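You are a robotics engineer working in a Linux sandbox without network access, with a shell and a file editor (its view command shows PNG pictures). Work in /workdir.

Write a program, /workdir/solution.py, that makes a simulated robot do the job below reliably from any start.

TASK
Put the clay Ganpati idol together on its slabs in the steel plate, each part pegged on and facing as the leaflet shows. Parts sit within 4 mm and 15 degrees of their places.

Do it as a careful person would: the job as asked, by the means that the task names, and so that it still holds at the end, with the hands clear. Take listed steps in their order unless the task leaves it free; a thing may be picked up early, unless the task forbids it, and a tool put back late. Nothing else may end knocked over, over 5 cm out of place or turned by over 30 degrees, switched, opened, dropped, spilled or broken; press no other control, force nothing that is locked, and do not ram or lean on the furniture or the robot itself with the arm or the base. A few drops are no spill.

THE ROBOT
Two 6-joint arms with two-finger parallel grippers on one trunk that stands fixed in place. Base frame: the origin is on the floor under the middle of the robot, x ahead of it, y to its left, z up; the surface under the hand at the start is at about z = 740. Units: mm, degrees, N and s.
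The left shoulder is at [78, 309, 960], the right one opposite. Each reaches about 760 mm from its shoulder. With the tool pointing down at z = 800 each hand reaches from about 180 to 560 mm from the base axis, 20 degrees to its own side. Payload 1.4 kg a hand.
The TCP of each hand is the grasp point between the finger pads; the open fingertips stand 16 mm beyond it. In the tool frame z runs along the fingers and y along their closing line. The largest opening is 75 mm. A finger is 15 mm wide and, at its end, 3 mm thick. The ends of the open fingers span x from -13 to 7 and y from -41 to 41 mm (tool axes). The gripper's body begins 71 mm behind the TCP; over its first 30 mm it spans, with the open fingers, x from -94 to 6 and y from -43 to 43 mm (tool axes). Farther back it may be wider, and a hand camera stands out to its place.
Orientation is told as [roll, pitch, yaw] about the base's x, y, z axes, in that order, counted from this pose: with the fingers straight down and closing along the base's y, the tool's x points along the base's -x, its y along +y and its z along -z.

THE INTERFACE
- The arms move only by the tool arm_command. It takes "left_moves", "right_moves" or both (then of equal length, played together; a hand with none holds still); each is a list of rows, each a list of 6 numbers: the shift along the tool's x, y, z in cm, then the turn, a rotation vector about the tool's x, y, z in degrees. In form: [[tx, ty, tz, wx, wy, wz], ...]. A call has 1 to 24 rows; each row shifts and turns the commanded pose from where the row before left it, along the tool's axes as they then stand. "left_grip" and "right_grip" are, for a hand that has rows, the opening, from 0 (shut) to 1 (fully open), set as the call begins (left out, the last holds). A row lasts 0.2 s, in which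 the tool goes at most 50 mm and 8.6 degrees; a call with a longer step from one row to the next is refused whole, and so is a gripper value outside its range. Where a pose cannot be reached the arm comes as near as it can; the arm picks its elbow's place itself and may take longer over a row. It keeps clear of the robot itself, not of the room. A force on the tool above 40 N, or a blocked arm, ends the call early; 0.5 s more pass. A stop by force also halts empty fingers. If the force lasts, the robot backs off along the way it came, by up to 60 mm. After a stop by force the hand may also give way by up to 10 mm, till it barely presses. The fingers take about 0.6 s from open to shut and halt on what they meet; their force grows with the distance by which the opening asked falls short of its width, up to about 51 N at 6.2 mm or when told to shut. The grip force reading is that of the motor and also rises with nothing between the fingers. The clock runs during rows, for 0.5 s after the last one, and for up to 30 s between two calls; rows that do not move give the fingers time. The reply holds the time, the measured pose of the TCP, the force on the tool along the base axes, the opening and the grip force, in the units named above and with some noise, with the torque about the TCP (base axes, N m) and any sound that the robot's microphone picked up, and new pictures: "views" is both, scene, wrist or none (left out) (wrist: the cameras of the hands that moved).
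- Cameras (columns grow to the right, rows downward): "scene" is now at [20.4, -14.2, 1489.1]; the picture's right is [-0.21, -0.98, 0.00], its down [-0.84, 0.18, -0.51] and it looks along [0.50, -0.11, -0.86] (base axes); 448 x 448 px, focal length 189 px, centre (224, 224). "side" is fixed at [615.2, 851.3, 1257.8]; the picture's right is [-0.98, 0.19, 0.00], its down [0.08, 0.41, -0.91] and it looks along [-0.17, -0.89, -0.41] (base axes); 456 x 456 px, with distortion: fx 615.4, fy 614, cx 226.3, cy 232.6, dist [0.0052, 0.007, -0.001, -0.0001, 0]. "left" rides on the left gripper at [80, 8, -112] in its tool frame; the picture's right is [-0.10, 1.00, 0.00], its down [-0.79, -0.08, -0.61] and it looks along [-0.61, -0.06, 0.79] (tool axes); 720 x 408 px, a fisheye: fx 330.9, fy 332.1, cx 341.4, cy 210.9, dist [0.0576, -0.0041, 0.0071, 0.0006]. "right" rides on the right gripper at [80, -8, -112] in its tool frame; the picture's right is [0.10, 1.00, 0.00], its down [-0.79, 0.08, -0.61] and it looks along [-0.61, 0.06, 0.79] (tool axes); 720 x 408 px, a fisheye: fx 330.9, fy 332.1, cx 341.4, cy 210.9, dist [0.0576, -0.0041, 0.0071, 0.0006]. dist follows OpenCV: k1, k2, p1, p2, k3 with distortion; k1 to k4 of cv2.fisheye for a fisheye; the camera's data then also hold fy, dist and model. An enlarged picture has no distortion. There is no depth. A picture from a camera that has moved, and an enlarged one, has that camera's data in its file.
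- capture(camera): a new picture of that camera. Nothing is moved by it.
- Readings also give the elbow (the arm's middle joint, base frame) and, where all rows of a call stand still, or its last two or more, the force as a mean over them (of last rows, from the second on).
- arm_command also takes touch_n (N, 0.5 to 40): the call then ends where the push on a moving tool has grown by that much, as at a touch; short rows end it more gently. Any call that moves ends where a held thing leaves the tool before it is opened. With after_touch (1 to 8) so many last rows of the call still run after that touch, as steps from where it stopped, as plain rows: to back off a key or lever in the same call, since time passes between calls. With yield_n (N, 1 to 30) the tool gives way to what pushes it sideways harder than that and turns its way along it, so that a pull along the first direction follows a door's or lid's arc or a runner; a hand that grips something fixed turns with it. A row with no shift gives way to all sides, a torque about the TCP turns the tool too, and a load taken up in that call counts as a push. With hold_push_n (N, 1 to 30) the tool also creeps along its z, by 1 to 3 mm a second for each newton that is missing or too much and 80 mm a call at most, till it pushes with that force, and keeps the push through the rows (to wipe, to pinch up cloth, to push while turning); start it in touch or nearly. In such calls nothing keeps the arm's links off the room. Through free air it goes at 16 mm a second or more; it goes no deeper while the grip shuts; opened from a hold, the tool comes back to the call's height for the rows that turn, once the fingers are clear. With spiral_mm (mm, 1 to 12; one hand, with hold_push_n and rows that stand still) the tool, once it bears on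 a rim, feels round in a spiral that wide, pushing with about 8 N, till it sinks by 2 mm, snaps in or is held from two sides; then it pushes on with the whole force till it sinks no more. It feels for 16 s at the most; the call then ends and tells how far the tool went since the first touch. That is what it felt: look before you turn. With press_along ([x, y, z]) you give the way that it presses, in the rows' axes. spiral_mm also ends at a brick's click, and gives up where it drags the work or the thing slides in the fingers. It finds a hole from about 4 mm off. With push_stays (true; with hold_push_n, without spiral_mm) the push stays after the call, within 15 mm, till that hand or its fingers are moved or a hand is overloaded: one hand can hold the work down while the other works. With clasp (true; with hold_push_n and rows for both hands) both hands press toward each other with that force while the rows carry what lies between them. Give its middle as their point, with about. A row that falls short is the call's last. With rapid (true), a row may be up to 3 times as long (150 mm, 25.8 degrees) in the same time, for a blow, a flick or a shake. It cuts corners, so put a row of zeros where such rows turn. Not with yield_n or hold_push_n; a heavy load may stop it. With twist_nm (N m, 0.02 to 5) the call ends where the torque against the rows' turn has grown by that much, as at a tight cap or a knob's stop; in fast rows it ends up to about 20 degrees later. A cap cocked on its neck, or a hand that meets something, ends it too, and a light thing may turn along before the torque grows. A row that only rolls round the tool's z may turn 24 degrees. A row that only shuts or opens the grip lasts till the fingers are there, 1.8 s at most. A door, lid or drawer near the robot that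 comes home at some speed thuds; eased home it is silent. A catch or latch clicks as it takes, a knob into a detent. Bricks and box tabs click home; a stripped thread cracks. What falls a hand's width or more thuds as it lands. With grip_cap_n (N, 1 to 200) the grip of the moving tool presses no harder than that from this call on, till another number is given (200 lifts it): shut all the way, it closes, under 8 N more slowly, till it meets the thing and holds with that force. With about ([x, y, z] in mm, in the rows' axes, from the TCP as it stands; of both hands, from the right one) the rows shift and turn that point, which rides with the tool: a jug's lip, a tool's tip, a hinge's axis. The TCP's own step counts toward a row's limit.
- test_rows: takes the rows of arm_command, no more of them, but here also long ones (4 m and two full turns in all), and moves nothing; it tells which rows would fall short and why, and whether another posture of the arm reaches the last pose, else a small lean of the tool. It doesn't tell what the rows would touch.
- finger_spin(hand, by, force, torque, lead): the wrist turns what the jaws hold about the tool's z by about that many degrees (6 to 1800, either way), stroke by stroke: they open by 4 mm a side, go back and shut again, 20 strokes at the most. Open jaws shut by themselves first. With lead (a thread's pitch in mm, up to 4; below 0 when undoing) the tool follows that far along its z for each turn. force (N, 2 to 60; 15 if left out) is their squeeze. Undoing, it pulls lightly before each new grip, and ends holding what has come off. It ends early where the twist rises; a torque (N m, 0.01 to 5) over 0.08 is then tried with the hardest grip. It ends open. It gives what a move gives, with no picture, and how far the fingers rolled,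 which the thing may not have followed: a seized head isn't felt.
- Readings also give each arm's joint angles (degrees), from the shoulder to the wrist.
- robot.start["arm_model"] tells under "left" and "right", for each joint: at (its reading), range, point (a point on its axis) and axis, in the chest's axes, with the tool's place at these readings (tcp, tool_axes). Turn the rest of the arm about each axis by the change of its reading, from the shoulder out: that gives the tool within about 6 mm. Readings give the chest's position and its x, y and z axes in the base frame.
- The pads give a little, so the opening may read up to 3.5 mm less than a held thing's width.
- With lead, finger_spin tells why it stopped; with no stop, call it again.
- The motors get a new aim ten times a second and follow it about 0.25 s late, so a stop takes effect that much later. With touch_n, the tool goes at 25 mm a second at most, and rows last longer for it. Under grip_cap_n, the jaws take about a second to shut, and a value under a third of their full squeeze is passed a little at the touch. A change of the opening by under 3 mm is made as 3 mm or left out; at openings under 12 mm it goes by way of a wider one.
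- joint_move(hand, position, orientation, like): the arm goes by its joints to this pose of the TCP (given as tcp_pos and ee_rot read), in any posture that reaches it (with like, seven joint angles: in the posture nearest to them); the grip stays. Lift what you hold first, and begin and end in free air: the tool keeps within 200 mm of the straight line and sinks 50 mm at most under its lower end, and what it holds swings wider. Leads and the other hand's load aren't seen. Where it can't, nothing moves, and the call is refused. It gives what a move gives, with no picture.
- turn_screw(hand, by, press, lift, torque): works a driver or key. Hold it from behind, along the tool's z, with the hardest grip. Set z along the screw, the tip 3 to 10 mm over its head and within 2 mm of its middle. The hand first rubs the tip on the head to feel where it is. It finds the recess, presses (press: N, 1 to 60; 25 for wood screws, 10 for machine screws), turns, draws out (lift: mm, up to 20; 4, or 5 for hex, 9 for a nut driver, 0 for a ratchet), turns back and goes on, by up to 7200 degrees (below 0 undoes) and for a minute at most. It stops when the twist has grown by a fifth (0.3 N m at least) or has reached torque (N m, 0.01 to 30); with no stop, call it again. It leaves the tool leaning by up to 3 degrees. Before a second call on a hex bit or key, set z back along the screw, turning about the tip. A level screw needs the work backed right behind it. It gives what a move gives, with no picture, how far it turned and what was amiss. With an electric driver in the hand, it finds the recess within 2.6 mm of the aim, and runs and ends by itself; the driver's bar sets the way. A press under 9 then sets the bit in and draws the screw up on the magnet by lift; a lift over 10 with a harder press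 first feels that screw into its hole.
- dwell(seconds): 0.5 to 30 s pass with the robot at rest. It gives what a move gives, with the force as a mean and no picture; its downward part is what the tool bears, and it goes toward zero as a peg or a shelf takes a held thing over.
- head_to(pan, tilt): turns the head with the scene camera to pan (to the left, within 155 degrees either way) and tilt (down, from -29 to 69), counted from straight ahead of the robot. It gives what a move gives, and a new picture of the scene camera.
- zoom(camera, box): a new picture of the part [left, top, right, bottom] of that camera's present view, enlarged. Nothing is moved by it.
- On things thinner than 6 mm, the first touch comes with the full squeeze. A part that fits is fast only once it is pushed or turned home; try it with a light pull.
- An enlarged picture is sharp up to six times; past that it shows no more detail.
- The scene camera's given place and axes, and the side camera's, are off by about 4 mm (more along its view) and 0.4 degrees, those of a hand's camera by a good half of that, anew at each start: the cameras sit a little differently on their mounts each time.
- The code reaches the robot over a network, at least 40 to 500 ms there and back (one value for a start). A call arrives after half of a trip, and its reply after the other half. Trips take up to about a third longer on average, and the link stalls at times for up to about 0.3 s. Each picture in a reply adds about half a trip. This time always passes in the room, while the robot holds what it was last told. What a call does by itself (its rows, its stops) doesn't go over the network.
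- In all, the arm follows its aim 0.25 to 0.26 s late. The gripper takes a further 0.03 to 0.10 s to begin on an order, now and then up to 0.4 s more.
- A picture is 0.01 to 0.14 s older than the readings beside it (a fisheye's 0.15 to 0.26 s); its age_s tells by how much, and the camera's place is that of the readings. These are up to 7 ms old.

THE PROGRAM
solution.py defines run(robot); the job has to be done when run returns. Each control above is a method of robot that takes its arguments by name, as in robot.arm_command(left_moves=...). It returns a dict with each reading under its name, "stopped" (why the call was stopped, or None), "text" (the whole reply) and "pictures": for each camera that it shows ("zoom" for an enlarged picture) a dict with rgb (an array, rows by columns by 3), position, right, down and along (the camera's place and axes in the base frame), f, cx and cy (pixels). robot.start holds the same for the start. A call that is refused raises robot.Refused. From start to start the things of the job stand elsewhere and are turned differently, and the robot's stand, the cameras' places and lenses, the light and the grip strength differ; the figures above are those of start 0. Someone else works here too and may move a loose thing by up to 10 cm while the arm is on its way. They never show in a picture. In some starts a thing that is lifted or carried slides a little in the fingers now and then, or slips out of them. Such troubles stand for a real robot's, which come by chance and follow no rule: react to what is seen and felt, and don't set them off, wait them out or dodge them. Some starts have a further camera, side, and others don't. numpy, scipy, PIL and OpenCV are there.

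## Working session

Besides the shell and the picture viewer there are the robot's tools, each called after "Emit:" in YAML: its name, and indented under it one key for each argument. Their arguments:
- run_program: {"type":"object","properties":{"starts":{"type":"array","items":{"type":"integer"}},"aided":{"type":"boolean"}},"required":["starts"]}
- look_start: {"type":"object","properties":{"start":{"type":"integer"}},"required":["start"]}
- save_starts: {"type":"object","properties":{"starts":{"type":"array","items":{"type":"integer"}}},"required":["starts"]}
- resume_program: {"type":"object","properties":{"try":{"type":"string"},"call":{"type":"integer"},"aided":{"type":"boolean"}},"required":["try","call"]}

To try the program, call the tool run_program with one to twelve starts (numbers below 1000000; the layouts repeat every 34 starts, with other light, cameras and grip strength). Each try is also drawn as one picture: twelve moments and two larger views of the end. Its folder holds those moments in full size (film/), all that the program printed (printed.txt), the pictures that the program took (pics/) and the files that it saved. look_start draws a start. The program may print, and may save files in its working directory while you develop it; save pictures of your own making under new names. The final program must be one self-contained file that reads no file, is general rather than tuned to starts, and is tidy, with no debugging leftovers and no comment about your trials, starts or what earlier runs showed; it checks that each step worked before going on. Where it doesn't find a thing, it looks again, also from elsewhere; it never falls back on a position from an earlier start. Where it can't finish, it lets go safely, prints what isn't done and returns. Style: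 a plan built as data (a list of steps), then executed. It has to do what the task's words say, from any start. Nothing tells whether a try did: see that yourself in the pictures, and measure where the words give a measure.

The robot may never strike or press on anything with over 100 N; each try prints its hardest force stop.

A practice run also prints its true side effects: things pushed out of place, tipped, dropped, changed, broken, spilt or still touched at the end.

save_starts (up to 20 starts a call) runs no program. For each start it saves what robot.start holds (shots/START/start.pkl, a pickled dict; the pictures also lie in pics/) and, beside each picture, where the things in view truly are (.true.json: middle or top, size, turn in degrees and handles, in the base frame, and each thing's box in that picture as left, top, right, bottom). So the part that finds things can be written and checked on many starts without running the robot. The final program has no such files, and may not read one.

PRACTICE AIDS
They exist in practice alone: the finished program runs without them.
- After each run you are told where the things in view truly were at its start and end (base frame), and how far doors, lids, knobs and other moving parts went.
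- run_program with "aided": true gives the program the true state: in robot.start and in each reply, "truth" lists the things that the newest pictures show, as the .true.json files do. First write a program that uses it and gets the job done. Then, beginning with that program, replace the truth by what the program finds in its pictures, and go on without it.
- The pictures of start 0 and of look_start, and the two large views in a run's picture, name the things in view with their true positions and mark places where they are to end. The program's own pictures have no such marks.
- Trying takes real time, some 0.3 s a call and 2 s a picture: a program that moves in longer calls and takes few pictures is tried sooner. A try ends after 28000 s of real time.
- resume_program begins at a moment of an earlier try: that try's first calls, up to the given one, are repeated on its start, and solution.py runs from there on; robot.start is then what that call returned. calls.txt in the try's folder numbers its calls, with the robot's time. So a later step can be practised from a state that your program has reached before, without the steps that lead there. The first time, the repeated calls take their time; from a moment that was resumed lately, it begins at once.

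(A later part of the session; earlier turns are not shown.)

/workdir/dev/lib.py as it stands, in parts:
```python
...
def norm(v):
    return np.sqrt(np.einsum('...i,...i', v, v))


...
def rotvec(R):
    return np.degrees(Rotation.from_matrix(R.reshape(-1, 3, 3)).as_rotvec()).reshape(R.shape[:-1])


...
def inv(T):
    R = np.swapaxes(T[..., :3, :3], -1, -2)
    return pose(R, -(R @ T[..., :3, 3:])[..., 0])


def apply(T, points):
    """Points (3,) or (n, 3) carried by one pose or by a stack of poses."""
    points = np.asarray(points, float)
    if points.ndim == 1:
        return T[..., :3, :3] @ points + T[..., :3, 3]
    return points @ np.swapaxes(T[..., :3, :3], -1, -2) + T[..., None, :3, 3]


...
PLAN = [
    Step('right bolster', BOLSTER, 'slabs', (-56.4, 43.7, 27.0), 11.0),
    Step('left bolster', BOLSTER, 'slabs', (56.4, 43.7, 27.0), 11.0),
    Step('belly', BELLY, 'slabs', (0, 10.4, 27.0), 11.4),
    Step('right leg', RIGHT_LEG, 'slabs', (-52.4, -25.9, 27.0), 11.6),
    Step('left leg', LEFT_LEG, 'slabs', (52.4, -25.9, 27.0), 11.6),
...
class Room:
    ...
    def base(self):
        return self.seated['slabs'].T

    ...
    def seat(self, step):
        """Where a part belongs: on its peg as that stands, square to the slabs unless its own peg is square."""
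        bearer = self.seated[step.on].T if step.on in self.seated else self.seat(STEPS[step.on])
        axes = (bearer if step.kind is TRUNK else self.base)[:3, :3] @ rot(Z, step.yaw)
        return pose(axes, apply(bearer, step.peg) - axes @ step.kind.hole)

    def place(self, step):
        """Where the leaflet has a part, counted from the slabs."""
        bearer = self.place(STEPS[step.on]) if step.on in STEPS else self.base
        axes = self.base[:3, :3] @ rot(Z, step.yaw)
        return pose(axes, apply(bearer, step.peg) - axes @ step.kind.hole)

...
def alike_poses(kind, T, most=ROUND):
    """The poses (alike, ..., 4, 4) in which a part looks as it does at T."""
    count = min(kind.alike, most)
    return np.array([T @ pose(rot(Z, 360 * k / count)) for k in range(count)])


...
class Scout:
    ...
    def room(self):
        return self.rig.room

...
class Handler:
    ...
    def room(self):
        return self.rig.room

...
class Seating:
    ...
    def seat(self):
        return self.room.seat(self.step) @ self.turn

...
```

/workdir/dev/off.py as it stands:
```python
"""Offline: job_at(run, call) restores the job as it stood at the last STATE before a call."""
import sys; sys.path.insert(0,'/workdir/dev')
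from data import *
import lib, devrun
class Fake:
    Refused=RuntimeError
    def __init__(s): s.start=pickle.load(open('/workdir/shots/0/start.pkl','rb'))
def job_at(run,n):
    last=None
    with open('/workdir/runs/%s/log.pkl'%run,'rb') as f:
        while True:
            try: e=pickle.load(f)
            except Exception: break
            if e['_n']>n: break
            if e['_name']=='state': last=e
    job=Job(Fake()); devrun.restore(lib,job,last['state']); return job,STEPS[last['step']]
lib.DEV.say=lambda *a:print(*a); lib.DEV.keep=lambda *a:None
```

```bash
cd /workdir && cat > tmp/offs.py <<'E'
import sys; sys.path.insert(0,'/workdir/dev')
from off import *
R={}; A={}
for a in sys.argv[1:]:
    run,n=a.split(':'); job,_=job_at(run,int(n)); room=job.room
    for st in PLAN:
        if st.name in room.seated:
            T=room.seated[st.name].T; seat=room.seat(st); T=min(alike_poses(st.kind,T,2),key=lambda t:norm(t[:3,0]-seat[:3,0])); B=room.base[:3,:3]
            R.setdefault(st.name,[]).append(np.r_[(apply(T,st.kind.hole)-apply(seat,st.kind.hole))@B,(T-room.place(st))[:3,3]@B,rotvec((T@inv(room.place(st)))[:3,:3])@B*[1,1,st.kind.alike<3]])
for n,v in R.items(): v=np.array(v); print('%-16s'%n,'hole',v.mean(0)[:3],v.std(0)[:3],'place',v.mean(0)[3:6],'rot',v.mean(0)[6:],v.std(0)[6:])
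E
python tmp/offs.py 017_start5:2100 017_start13:1790 017_start6:1500 017_start9:1400; cat tmp/tr2.txt
```

```text
right bolster    hole [ 0.1 -0.3 -0.7] [0.4 0.3 0.1] place [ 0.1 -0.4 -0.8] rot [ 0.5 -0.3 -0.8] [0.5 0.7 0.5]
left bolster     hole [-0.1 -0.2 -0.9] [0.2 0.2 0.2] place [-0.1 -0.2 -0.9] rot [-0.1  0.1 -0.9] [0.1 0.5 0.7]
belly            hole [ 0.2 -0.2 -0.2] [0.1 0.2 0.2] place [ 0.2 -0.5 -0.2] rot [ 0.7 -0.1  0. ] [0.2 0.3 0. ]
right leg        hole [ 0.2 -0.1 -1.1] [0.2 0.1 0.2] place [-0.2  0.2 -1. ] rot [ 0.1 -0.1  1.4] [0.2 0.4 0.8]
left leg         hole [ 0.1  0.1 -1.3] [0.5 0.1 0.1] place [ 0.2  0.3 -1.3] rot [-0.2  0.1 -0.4] [0.2 0.4 0.4]
mouse            hole [-0.5  0.1 -0.3] [0.1 0.2 0.3] place [-0.3  0.2 -0.2] rot [-0.7  1.   1.5] [0.4 0.3 1.1]
chest            hole [ 0.2  0.3 -0.5] [0.2 0.2 0.2] place [ 0.5 -0.3 -0.7] rot [-0.3  0.2  0.5] [0.4 0.2 0.4]
blessing arm     hole [ 0.3 -0.  -1. ] [0.3 0.3 0.3] place [ 0.2  0.1 -2.1] rot [-0.6  0.1 -0.4] [0.5 0.3 0.6]
open-handed arm  hole [-0.2 -0.1 -1. ] [0.3 0.3 0.1] place [ 0.2  0.1 -2.3] rot [-0.   0.4  0.1] [0.1 0.1 0.4]
head             hole [-0.2  0.  -0.5] [0.2 0.3 0.2] place [ 0.6 -0.1 -1.2] rot [-0.2  0.7 -0.9] [0.3 0.4 3.3]
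trunk            hole [-0.4  0.3 -0.4] [0.3 0.3 0.1] place [ 0.2  0.1 -1.5] rot [2.4 0.1 0.8] [0.1 0.6 0.7]
right ear        hole [ 0.5 -0.   0.7] [0. 0. 0.] place [-1.2 -1.2 -1.3] rot [ 0.3 -5.4  1.3] [0.6 1.3 1.5]
left ear         hole [-0.5  0.   0.8] [0.3 0.3 0. ] place [ 1.2  0.3 -1. ] rot [0.5 4.  1.7] [0.3 1.4 0.2]
crown            hole [-0.2 -0.1 -0.5] [0.1 0.4 0.2] place [ 0.4 -0.1 -1.8] rot [-0.1  0.1  0. ] [0.1 0.  0. ]
modak            hole [-0.4  0.1  0.8] [0.1 0.1 0.1] place [-0.5 -0.  -1.5] rot [-0.4  0.7  0. ] [0.2 0.3 0. ]
1300 286s [0.081  0.4757]
2600 565s [0.0752 0.4746]
```

```bash
cd /workdir; tail -5 tmp/tr2.txt; ps aux | grep train | head; wc -l src/*.py
```

```text
1300 286s [0.081  0.4757]
2600 565s [0.0752 0.4746]
3900 847s [0.0745 0.4559]
agent     9539  0.0  0.0   4320  2652 ?        S    06:46   0:00 grep train
   118 src/10_geometry.py
   111 src/20_kinematics.py
    91 src/30_camera.py
   172 src/40_solids.py
   127 src/42_shapes.py
    67 src/43_parts.py
    69 src/44_outlines.py
   179 src/46_fit.py
   146 src/48_survey.py
   125 src/49_recognise.py
    86 src/50_pegs.py
   231 src/52_room.py
   151 src/54_grasps.py
   202 src/60_arm.py
   161 src/62_routes.py
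   124 src/70_moving.py
   242 src/72_looking.py
   151 src/74_handling.py
    98 src/75_seating.py
   162 src/76_job.py
   252 src/99_weights.py
  3065 total
```

```bash
cd /workdir; cat src/43_parts.py src/44_outlines.py
```

```text
# ======================================================================== the kinds of parts, and their places

@dataclass(frozen=True)
class Kind:
    """A shape within two corners, the place where it takes its peg, and the turns about z that leave it alike."""
    shape: object
    low: tuple
    high: tuple
    hole: tuple
    alike: int = 1
    way_in: tuple = (0, 0, -1)

    def solid(self):
        return Solid(self.shape, self.low, self.high, float(np.clip(norm(np.subtract(self.high, self.low)) / 140, 0.6, 1.3)))


ROUND = 24
SLABS = Kind(slabs, (-101, -91, 0), (101, 81, 40), (0, 0, 0))
BOLSTER = Kind(bolster, (-26, -13, -11), (26, 13, 12), (0, 0, -10.5), 2)
BELLY = Kind(belly, (-28, -28, -28), (28, 28, 28), (0, 0, -28), ROUND)
RIGHT_LEG = Kind(right_leg, (-34, -35, -17), (34, 35, 18), (-14.6, -13, -17))
LEFT_LEG = Kind(left_leg, (-34, -35, -17), (34, 35, 18), (14.6, -13, -17))
CHEST = Kind(chest, (-41, -23, -21), (41, 22, 22), (0, -0.5, -21))
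BLESSING_ARM = Kind(blessing_arm, (-13, -32, -24), (12, 32, 25), (1.2, -2.8, -24))
OPEN_ARM = Kind(open_arm, (-10, -44, -24), (15, 41, 25), (1.35, 5, -24))
HEAD = Kind(head, (-23, -27, -27), (23, 27, 27), (0, 2.1, -27))
TRUNK = Kind(trunk, (-10, -26, -51), (28, 16, 12), (0, 0, 0), way_in=tuple(bearing(90, -20)))
EAR = Kind(ear, (-22, -8, -22), (23, 8, 23), (-13.6, 0, -22))
CROWN = Kind(crown, (-22, -22, -22), (22, 22, 22), (0, 0, -22), ROUND)
MOUSE = Kind(mouse, (-21, -11, -10), (22, 11, 12), (2.3, 0.6, -9.5))
MODAK = Kind(modak, (-10, -10, -11), (10, 10, 11), (0, 0, -11), ROUND)
HALO = Kind(halo, (-53, -8, -79), (53, 8, 80), (0, 0, -79))
FINGER = Kind(finger, (-95, 0, -63), (8, 23, 17), (0, 0, 0))
WRIST = Kind(wrist, (-96, -45, -190), (106, 45, -60), (0, 0, 0))


@dataclass(frozen=True)
class Step:
    """A part goes on a peg of another: the peg's foot in that one's axes, its length, and the part's turn on it."""
    name: str
    kind: Kind
    on: str
    peg: tuple
    length: float
    yaw: float = 0.0


PLAN = [
    Step('right bolster', BOLSTER, 'slabs', (-56.4, 43.7, 27.0), 11.0),
    Step('left bolster', BOLSTER, 'slabs', (56.4, 43.7, 27.0), 11.0),
    Step('belly', BELLY, 'slabs', (0, 10.4, 27.0), 11.4),
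    Step('right leg', RIGHT_LEG, 'slabs', (-52.4, -25.9, 27.0), 11.6),
    Step('left leg', LEFT_LEG, 'slabs', (52.4, -25.9, 27.0), 11.6),
    Step('mouse', MOUSE, 'slabs', (40.4, -72.3, 14.8), 8.6),
    Step('chest', CHEST, 'belly', (0, 0, 15.0), 12.5),
    Step('blessing arm', BLESSING_ARM, 'right leg', (-14.2, -0.1, 7.1), 10.0),
    Step('open-handed arm', OPEN_ARM, 'left leg', (14.2, -0.1, 7.1), 10.0),
    Step('head', HEAD, 'chest', (0, -0.5, 8.9), 12.4),
    Step('trunk', TRUNK, 'head', (0, -19.4, -10.9), 15.5),
    Step('right ear', EAR, 'chest', (-32.2, 1.5, 8.9), 12.4, 180),
    Step('left ear', EAR, 'chest', (32.2, 1.5, 8.9), 12.4),
    Step('crown', CROWN, 'head', (0, 2.1, 15.0), 11.0),
    Step('modak', MODAK, 'open-handed arm', (1.5, -30.7, -15.2), 10.0),
    Step('halo', HALO, 'slabs', (0, 53.7, 27.0), 11.3),
]
STEPS = {step.name: step for step in PLAN}
# ======================================================================== clay and its outlines in a picture

LAYERS = ((4, 12), (12, 12), (12, 16), (16, 16), (16, 24), (24, 24), (24, 24), (24, 24), (24, 24), (24, 16), (16, 12),
          (12, 12), (12, 5))


@functools.cache
def filters():
    numbers = np.frombuffer(lzma.decompress(base64.b85decode(''.join(WEIGHTS.split()))), np.int8) / np.float32(64)
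    pieces = np.split(numbers, np.cumsum([n for ins, outs in LAYERS for n in (9 * ins * outs, outs)]))
    return [(w.reshape(3, len(b), -1), b[:, None, None]) for w, b in zip(pieces[:-1:2], pieces[1::2])]


def clay_maps(rgb):
    """A small U-Net's five maps: clay, and outlines of clay or pegs that face right, down, left and up."""
    def layer(x):
        weights, bias = next(stack)
        rows, stride = x.shape[1], x.shape[2] + 2
        flat = np.pad(x, ((0, 0), (1, 2), (1, 1))).reshape(len(x), -1)
        taps = np.concatenate([flat[:, k:k + (rows + 2) * stride] for k in range(3)])
        y = sum(weights[k] @ taps[:, k * stride:(k + rows) * stride] for k in range(3))
        return y.reshape(-1, rows, stride)[..., :-2] + bias

    def bent(x, layers=1):
        for _ in range(layers):
            x = layer(x)
            x = np.maximum(x, x / 10)
        return x

    def halve(x):
        return (x[:, ::2, ::2] + x[:, 1::2, ::2] + x[:, ::2, 1::2] + x[:, 1::2, 1::2]) / 4

    stack, (height, width) = iter(filters()), rgb.shape[:2]
    r, g, b = np.log(np.pad(np.moveaxis(rgb, 2, 0), ((0, 0), (0, -height % 16), (0, -width % 16)), 'edge')
                     + np.float32(12))
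    light = (r + g + b) / 3
    levels = [bent(np.stack([1.5 * (light - 4.6), 3 * (r - b) - 1, 4 * (r + b - 2 * g),
                             8 * (light - cv2.GaussianBlur(light, (0, 0), 3))]), 2)]
    for layers in (2, 2, 1, 1):
        levels.append(bent(halve(levels[-1]), layers))
    x = levels.pop()
    while levels:
        x = bent(levels.pop() + x.repeat(2, 1).repeat(2, 2))
    return np.moveaxis(expit(layer(x))[:, :height, :width], 0, 2)


def facings(ways):
    """How much directions in a picture face right, down, left and up."""
    ways = unit(ways)
    return np.maximum(np.concatenate([ways, -ways], -1), 0)


def sample(image, uv):
    """A picture's values at pixels (m, n, 2); nothing beyond its edges."""
    return cv2.remap(image, (uv - 0.5).astype(np.float32), None, cv2.INTER_LINEAR)


def nearest_edges(view, uv, across, reach):
    """For outline pixels with their normals (pixels a mm): how far out (mm) the like edge lies, and its strength."""
    fine = 0.5 / norm(across).mean()
    out = np.arange(-np.ceil(2.5 * reach / fine) - 2, np.ceil(2.5 * reach / fine) + 3) * fine
    answer = np.einsum('ijk,ik->ij', sample(view.edges, uv[:, None] + across[:, None] * out[:, None]), facings(across))
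    answer = ndimage.gaussian_filter1d(answer, 1.2)
    before, here, after = answer[:, :-2], answer[:, 1:-1], answer[:, 2:]
    worth = (here >= before) * (here > after) * np.sqrt(here) * np.exp(-0.5 * (out[1:-1] / reach) ** 2)
    best = np.arange(len(uv)), worth.argmax(1)
    between_samples = (before - after)[best] / np.minimum((before - 2 * here + after)[best], -1e-6) / 2
    return (out[1:-1][best[1]] + fine * np.clip(between_samples, -0.5, 0.5),
            np.clip(here[best] * 2.5 - 0.15, 0, 1) * (worth[best] > 0.01))
```

```bash
cd /workdir; cat src/76_job.py src/75_seating.py src/74_handling.py
```

```text
# ======================================================================== the job

PATIENCE = 8
TIME_LIMIT = 14000
ALLOWED = 4.0, 15.0


class Job:
    """Works through the plan, and takes up again what has come undone."""

    def __init__(self, robot):
        self.rig = Rig(robot)
        self.scout = Scout(self.rig)
        self.handler = Handler(self.rig, self.scout)
        self.planner, self.upset = None, False
        self.setbacks, self.picks, self.seatings = Counter(), Counter(), Counter()

    @property
    def room(self):
        return self.rig.room

    @property
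    def holder(self):
        return next((arm for arm in self.rig.arms if arm.load), None)

    def prepare(self):
        """Finds the things and calibrates the arms; tells whether that worked."""
        for _ in range(3):
            with self.caught('getting ready'):
                self.scout.survey()
                self.scout.calibrate()
                return True
        return False

    def next_step(self):
        """The first step still to do whose peg is there, as long as patience and time last."""
        seated, in_time = self.room.seated, max(arm.reply['t'] for arm in self.rig.arms) < TIME_LIMIT
        return next((step for step in PLAN if step.name not in seated and step.on in seated
                     and self.setbacks[step.name] < PATIENCE and in_time), None)

    def assemble(self):
        """Carries out the steps, and sets down a part that is left in a hand."""
        self.setbacks.clear()
        while step := self.next_step():
            keep('state', self, step)  # dev
            with self.caught(step.name):
                self.advance(step)
        for _ in range(4):
            with self.caught('putting it back'):
                if self.holder:
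                    self.move_on(None)

    @contextlib.contextmanager
    def caught(self, name):
        """Counts a trouble against a step, and brings the arms into a known state."""
        try:
            yield
        except (Trouble, self.rig.robot.Refused) as trouble:
            print(f'{name}: {trouble}')
            log('TROUBLE', name, trouble)  # dev
            self.setbacks[name] += PATIENCE if isinstance(trouble, Lost) else 1
            self.upset |= isinstance(trouble, Upset)
            for arm in self.rig.arms:
                arm.recover_aim()
                arm.wait(1)
                if arm.load and arm.gap < 1.5:
                    self.room.loose.append(Piece(arm.load.kind, set_down(arm.load.kind, arm.held.T, self.room.levels)))
                    self.upset |= bool(self.room.in_plate(arm.held.centre, 60))
                    arm.load = None

    def advance(self, step):
        """Takes the step's part one stage further on its way to its seat."""
        self.setbacks[step.name] += 0.3
        if self.upset:
            self.upset = False
            self.audit(list(self.room.seated))
        elif self.holder:
            self.move_on(step)
        else:
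            self.fetch(step)

    def fetch(self, step):
        """Takes the step's part, or else a part that keeps the hands from it."""
        piece, views = self.scout.find(step.kind, self.room.seat(step)[:3, 3])
        if self.sits(step, piece):
            self.room.loose.remove(piece)
            self.room.seated[step.name] = piece
            return
        self.picks[step.name] += 1
        planner = Planner(self.rig.arms, self.room, step, piece, 2.0 * self.picks[step.name])
        choice = planner.first_grasp()
        if not choice and (hindrance := planner.hindrance()):
            piece, views = self.scout.find(hindrance[0].kind, hindrance[0].centre)
            its_step = next(other for other in PLAN if other.kind is piece.kind)
            planner = Planner(self.rig.arms, self.room, its_step, piece, planner.detour, hindrance[1])
            choice = planner.first_grasp()
        if not choice:
            raise Trouble('there is no way to take it')
        arm, grasp, width = choice
        log('PICK', piece.kind.shape.__name__, arm.hand, round(width), round(angle((piece.T @ inv(grasp))[:3, 2], -Z)))  # dev
        self.planner = planner
        self.handler.pick(arm, piece, grasp, width, views)

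    def move_on(self, step):
        """Seats the held part, passes it to the other hand, or sets it down."""
        arm, planner = self.holder, self.planner
        if planner.step is not step and planner.keep_off is None:
            planner.keep_off = []
        route = planner.onward(arm) or Route(0, 0, 'rest', planner.lying @ inv(arm.load.T))
        if route.action == 'rest':
            self.handler.put_down(arm, route.tool)
        elif route.action == 'pass':
            self.handler.hand_over(arm, route.tool, route.onward, route.width)
        else:
            Seating(self.handler, step, arm, route.tool, self.setbacks[step.name] < 4).carry_out()
            self.seatings[step.name] += 1
            for arm in self.rig.arms:
                arm.barred = arm.barred[:0]
            piece = self.room.seated[step.name]
            if piece.share < 0.5 or not self.sits(step, piece):
                self.audit([step.name], strict=True)

    def sits(self, step, piece, strict=True):
        """Whether a piece is at the step's place; if strict, well within what is allowed at its first two seatings."""
        bears = any(other.on == step.name for other in PLAN)
        bounds = (2.6 if bears else 3.2, 11) if strict and self.seatings[step.name] < 3 else ALLOWED
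        return np.less(self.room.astray(step, piece), bounds).all()

    def audit(self, names, strict=False):
        """Looks at the idol closely; of the named parts, those count as loose again that are gone or sit askew."""
        seated, shares = self.room.seated, self.scout.review(names)
        log('AUDIT', *(f'{step.name} {shares[step.name][0]:.2f} {np.array(self.room.astray(step, seated[step.name]))};'  # dev
                       for step in PLAN if step.name in names))  # dev
        for step in PLAN:
            if step.name in seated and (step.name in names or step.on not in seated):
                piece, gone = seated[step.name], is_gone(*shares[step.name]) or step.on not in seated
                laden = any(other.on == step.name and other.name in seated for other in PLAN)
                piece.share = shares[step.name][0]
                if gone or not (laden or self.sits(step, piece, strict)):
                    print(f'{step.name}: it does not sit as it should')
                    log('TROUBLE', step.name, 'unseated', gone)  # dev
                    piece.sure = not gone
                    self.room.loose.append(seated.pop(step.name))

    def undone(self):
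        seated = self.room.seated
        return [step.name for step in PLAN if step.name not in seated or not self.sits(step, seated[step.name], False)]


def run(robot):
    job = Job(robot)
    if job.prepare():
        for _ in range(3):
            job.assemble()
            with job.caught('checking the idol'):
                job.audit(list(job.room.seated))
                if len(job.room.seated) > len(PLAN):
                    break
    for arm in job.rig.arms:
        with job.caught('taking the hands away'):
            job.rig.step_aside(arm)
    print('Not done: ' + ', '.join(job.undone()) if job.undone() else 'The idol is put together.')
# ======================================================================== putting a part on its peg

SEARCH = [(0, 0), (0, 0), (1.7, 0), (-1.7, 0), (0, 1.7), (0, -1.7)]


class Seating:
    """Puts the part that an arm holds on the peg of a step, while the other arm's camera watches.

    While it is wary, it stops at pictures that leave a doubt."""

    def __init__(self, handler, step, arm, tool, wary):
        self.wary = wary
        self.handler, self.rig, self.room, self.step, self.arm = handler, handler.rig, handler.room, step, arm
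        seats = alike_poses(step.kind, self.room.seat(step))
        self.turn = inv(seats[0]) @ min(seats, key=lambda seat: norm((seat - tool @ arm.load.T)[:3, 0]))

    @property
    def seat(self):
        return self.room.seat(self.step) @ self.turn

    @property
    def foot(self):
        return apply(self.seat, self.step.kind.hole)

    @property
    def out(self):
        return -self.seat[:3, :3] @ self.step.kind.way_in

    def tool(self, height=0.0):
        """The tool's pose with the part at a height over its seat."""
        return shifted(self.seat @ inv(self.arm.load.T), height * self.out)

    def misfit(self):
        """How far the held part's hole lies over its peg's foot and beside the peg, and by how much the part is turned."""
        T = self.arm.held.T
        off = apply(T, self.step.kind.hole) - self.foot
        return off @ self.out, norm(np.cross(off, self.out)), norm(rotvec((T @ inv(self.seat))[:3, :3]))

    def carry_out(self):
        arm, handler, name, clear = self.arm, self.handler, self.step.name, self.step.length + 25
        self.rig.approach(arm, self.tool(), clear * self.out)
        if handler.see_load(arm) > 3.5 and self.wary:
            raise Trouble('it has slid in the fingers')
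        self.post_watcher()
        self.observe(8)
        arm.steer(self.tool(clear))
        try:
            if not any(self.lower(frame(self.out, X) @ [*offset, 0]) for offset in SEARCH):
                raise Upset('it does not go onto its peg')
        except Trouble:
            if arm.gap > 1.5:
                handler.withdraw(arm, self.out, clear - self.misfit()[0])
            raise
        self.room.seated[name] = piece = handler.release(arm)
        handler.back_off(arm, piece)
        piece.share = self.observe(3)
        self.room.level()

    def post_watcher(self):
        """Brings the other camera to see the peg along the fingers' closing line, which their own camera can't."""
        def dislike(ways, _):
            return 5 * (1 - (ways @ tool[:3, 1]) ** 2) + 2 * (ways @ self.out) ** 2

        arm, tool = self.arm, self.tool()
        width, heights = (28, (20, 50)) if self.step.kind is HALO else (7, (5, self.step.length + 5))
        ring = width * bearing(np.arange(0, 360, 90), 0) @ frame(self.out, tool[:3, 1]).T
        points = np.concatenate([self.foot + height * self.out + ring for height in heights])
        holder = [*arm.obstacles(tool)[:4], *arm.obstacles(backed(tool, 1.4 * STAND_OFF))[:4]]
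        self.rig.visit(arm.other, self.rig.vantages(arm.other, points, (190, 380), (6, 60), dislike,
                                                    keep_off=holder, floor=TABLE + 45))

    def observe(self, reach):
        """Fits the idol and the part to a picture from each hand; gives the part's share."""
        arm, name = self.arm, self.step.name
        arm.settle()
        part = arm.held if arm.load else self.room.seated[name]
        centre = (self.foot + part.centre) / 2
        radius = max(norm(part.centre - centre) + part.radius + 8, 72)
        views = [hand.look(centre, radius, 2.6 if radius < 90 else 2) for hand in (arm, arm.other)]
        shares = self.handler.scout.fit_idol(views, self.foot, reach, [name], arm if arm.load else None)
        log('shares', shares['load' if arm.load else name][0], shares[self.step.on][0],  # dev
            np.array(self.misfit() if arm.load else self.room.astray(self.step, self.room.seated[name])))  # dev
        if arm.load and self.wary and is_gone(*shares[self.step.on]):
            raise Upset(f'the {self.step.on} cannot be made out')
        return shares['load' if arm.load else name][0]

    def lower(self, offset):
        """One try to slide the part onto its peg; tells whether it went home."""
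        arm, length = self.arm, self.step.length
        above = self.misfit()[0] > length + 7
        arm.creep(self.tool(length + 7), -self.out if above else self.out, 6 if above else 3, 1.5, give=8)
        if self.observe(3) < 0.35 and self.wary:
            raise Trouble('it does not lie in the fingers as it did')
        left = arm.creep(shifted(self.tool(-1), offset), -self.out, 2.2, 0.7, length + 2.5)
        log('lowered', left - 1)  # dev
        self.observe(3)
        height, beside, _ = self.misfit()
        return height < 3 and beside < 5
# ======================================================================== taking, leaving and passing parts

GRIP = 20
PINCH = np.array([1.0, 0, 6])


class Handler:
    """Takes parts and lets them go."""

    def __init__(self, rig, scout):
        self.rig, self.scout = rig, scout

    @property
    def room(self):
        return self.rig.room

    def sight(self, arm, piece, views, reach):
        """Fits a piece anew to a picture from where the arm stands; the earlier views tell how deep it lies in that."""
        arm.settle()
        views = close_ups(piece, [*views, arm.look(piece.centre, 1.15 * piece.radius + 22)])
        drift = loosely(np.eye(4), piece.centre, 0.5, reach / 2.5)
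        chain = (*drift, *loosely(piece.T, piece.centre, 2, 1))
        shots = [Shot(view, () if view is views[-1] else (*drift, *loosely(view.T, piece.centre, 0, 0.7)),
                      {piece: (piece.solid, chain)}, self.room.pieces(piece)) for view in views]
        slide(shots[-1:], drift[1], reach)
        fit(shots)
        share = agreement(shots[-1:], piece)[0]
        log('sighted', round(share, 2), (end_of(chain) - piece.T)[:3, 3], rotvec((end_of(chain) @ inv(piece.T))[:3, :3]))  # dev
        keep('sight', shots)  # dev
        if share < 0.45:
            raise Trouble('it is not where it was seen')
        piece.T = end_of(chain)
        return [shot.view for shot in shots]

    def grasp(self, arm, piece, grasp, width, views):
        """Shuts the fingers on a piece, so that it lies at grasp in the tool's axes."""
        goal, opening = piece.T @ inv(grasp), width + TO_TAKE
        self.rig.approach(arm, goal, -self.rig.stand_off(arm, goal, piece, opening) * goal[:3, 2], opening)
        start = arm.tool
        try:
            for back, step, reach in ((18, 11, 7), (0, 5, 3)):
                views = self.sight(arm, piece, views, reach)
                goal = piece.T @ inv(grasp)
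                if arm.creep(backed(goal, back), goal[:3, 2], step, 1.0 + back / 10, give=5) > 3.5:
                    raise Trouble('the fingers met something on their way')
            arm.wait(3, grip=0, grip_cap_n=GRIP)
            arm.wait(2)
            log('gripped', round(width, 1), arm.gap, arm.reply[arm.hand + '_finger_force'], (arm.tool - goal)[:3, 3])  # dev
            if not max(width - 9, 1.5) < arm.gap < width + 6:
                arm.wait(1, grip=opening)
                raise Trouble('the fingers did not close on it as they should')
        except Trouble:
            self.withdraw(arm, -arm.tool[:3, 2], (arm.tool - start)[:3, 3] @ arm.tool[:3, 2])
            raise
        arm.load = Piece(piece.kind, inv(arm.tool) @ piece.T)
        arm.load.T[1, 3] = grasp[1, 3]

    def withdraw(self, arm, way, distance, careful=14):
        """Moves the tool straight off, gently at first."""
        tool = arm.tool
        for _ in range(2):
            arm.recover_aim()
            try:
                arm.creep(shifted(tool, min(careful, distance) * way), way, 3.5, give=8)
                if distance > careful:
                    arm.steer(shifted(tool, distance * way))
                return
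            except OutOfReach:
                self.rig.step_aside(arm.other)

    def pick(self, arm, piece, grasp, width, views):
        way = self.room.way_out(piece)
        if views[-1].hand != arm.hand:
            views = self.sight_from_afar(arm, piece, views)
        self.grasp(arm, piece, grasp, width, views)
        self.room.loose.remove(piece)
        pegged = piece.kind is HALO or self.room.in_plate(piece.centre)
        self.withdraw(arm, way, LIFT[2], 18 if pegged else 8)
        self.see_load(arm)

    def sight_from_afar(self, arm, piece, views):
        """Brings a piece that the other arm's camera has seen into this arm's reckoning."""
        self.scout.take_vantage(arm, piece.centre, [piece], views)
        return self.sight(arm, piece, views, 12)

    def see_load(self, arm):
        """Finds how the load lies between the fingers; tells by how many mm it has slid."""
        arm.settle()
        if arm.gap < 1.5:
            raise Trouble('it has slipped out of the fingers')
        load, tool, fits = arm.load, arm.tool, []
        view = close_ups(arm.held, [arm.look(arm.held.centre, 1.15 * load.radius + 22)])[0]
        for swing in (0, 14, -14, 30, -30, 50, -50, 75, -75):
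            swung = pose(rot(Y, swing), PINCH) @ shifted(load.T, -PINCH)
            chain = (tool, *loosely(swung, PINCH, (4, 9, 4), (3, 1, 3)))
            shots = [Shot(view, (), {load: (load.solid, chain)})]
            slide(shots, chain[2], (7, 0, 7))
            fit(shots, (4, 3, 2, 1.3, 0.9))
            found, length = agreement(shots, load)
            share = found * min(length / 40, 1)
            fits.append((share - 0.14 * bool(swing) - abs(swing) / 600, share, inv(tool) @ end_of(chain), shots))
            if fits[-1][0] > 0.76:
                break
        _, share, T, shots = max(fits, key=lambda entry: entry[0])
        log('load', len(fits), round(share, 2), (T - load.T)[:3, 3], rotvec((T @ inv(load.T))[:3, :3]), arm.gap)  # dev
        keep('load', shots)  # dev
        if share < 0.4:
            return 0.0
        slid = norm(apply(T, load.solid.points) - apply(load.T, load.solid.points)).mean()
        load.T, load.share = T, share
        return slid

    def release(self, arm):
        """Opens the fingers as wide as suits what stands round them; gives the piece as they leave it."""
        piece, openings = arm.held, np.clip(arm.gap + 1.5 + np.array([TO_LEAVE, 10, 14, 19]), 12.5, OPEN)
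        q = arm.solve(backed(arm.tool, np.array([0, 6, 14, 24, 36])))[0]
        obstacles = [piece, *self.room.obstacles(), *arm.other.obstacles()[1:4]]
        gaps = [np.minimum(arm.leeway(q, opening, obstacles), 5).sum() for opening in openings]
        arm.load, piece.share, piece.sure = None, 0.9, True
        arm.wait(2, grip=openings[np.argmax(gaps)])
        return piece

    def back_off(self, arm, piece):
        self.withdraw(arm, -arm.tool[:3, 2], self.rig.stand_off(arm, arm.tool, piece, arm.gap))

    def put_down(self, arm, tool):
        rest = tool @ arm.load.T
        self.rig.approach(arm, tool, LIFT)
        self.see_load(arm)
        tool = rest @ inv(arm.load.T)
        arm.steer(shifted(tool, 14 * Z))
        left = arm.creep(shifted(tool, -4 * Z), -Z, 2.5, guided=8)
        log('put down', left - 4)  # dev
        if left > 14:
            self.withdraw(arm, Z, LIFT[2] - left)
            raise Trouble('something lies where it was to rest')
        piece = self.release(arm)
        piece.T = set_down(piece.kind, piece.T, self.room.levels)
        self.room.loose.append(piece)
        self.back_off(arm, piece)

    def hand_over(self, giver, tool, grasp, width):
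        taker = giver.other
        self.rig.step_aside(taker)
        self.rig.travel(giver, giver.solve(tool)[0])
        self.see_load(giver)
        piece = giver.held
        views = self.sight_from_afar(taker, piece, [giver.look(piece.centre, 1.15 * piece.radius + 22)])
        self.grasp(taker, piece, grasp, width, views)
        self.back_off(giver, self.release(giver))
        self.see_load(taker)
```

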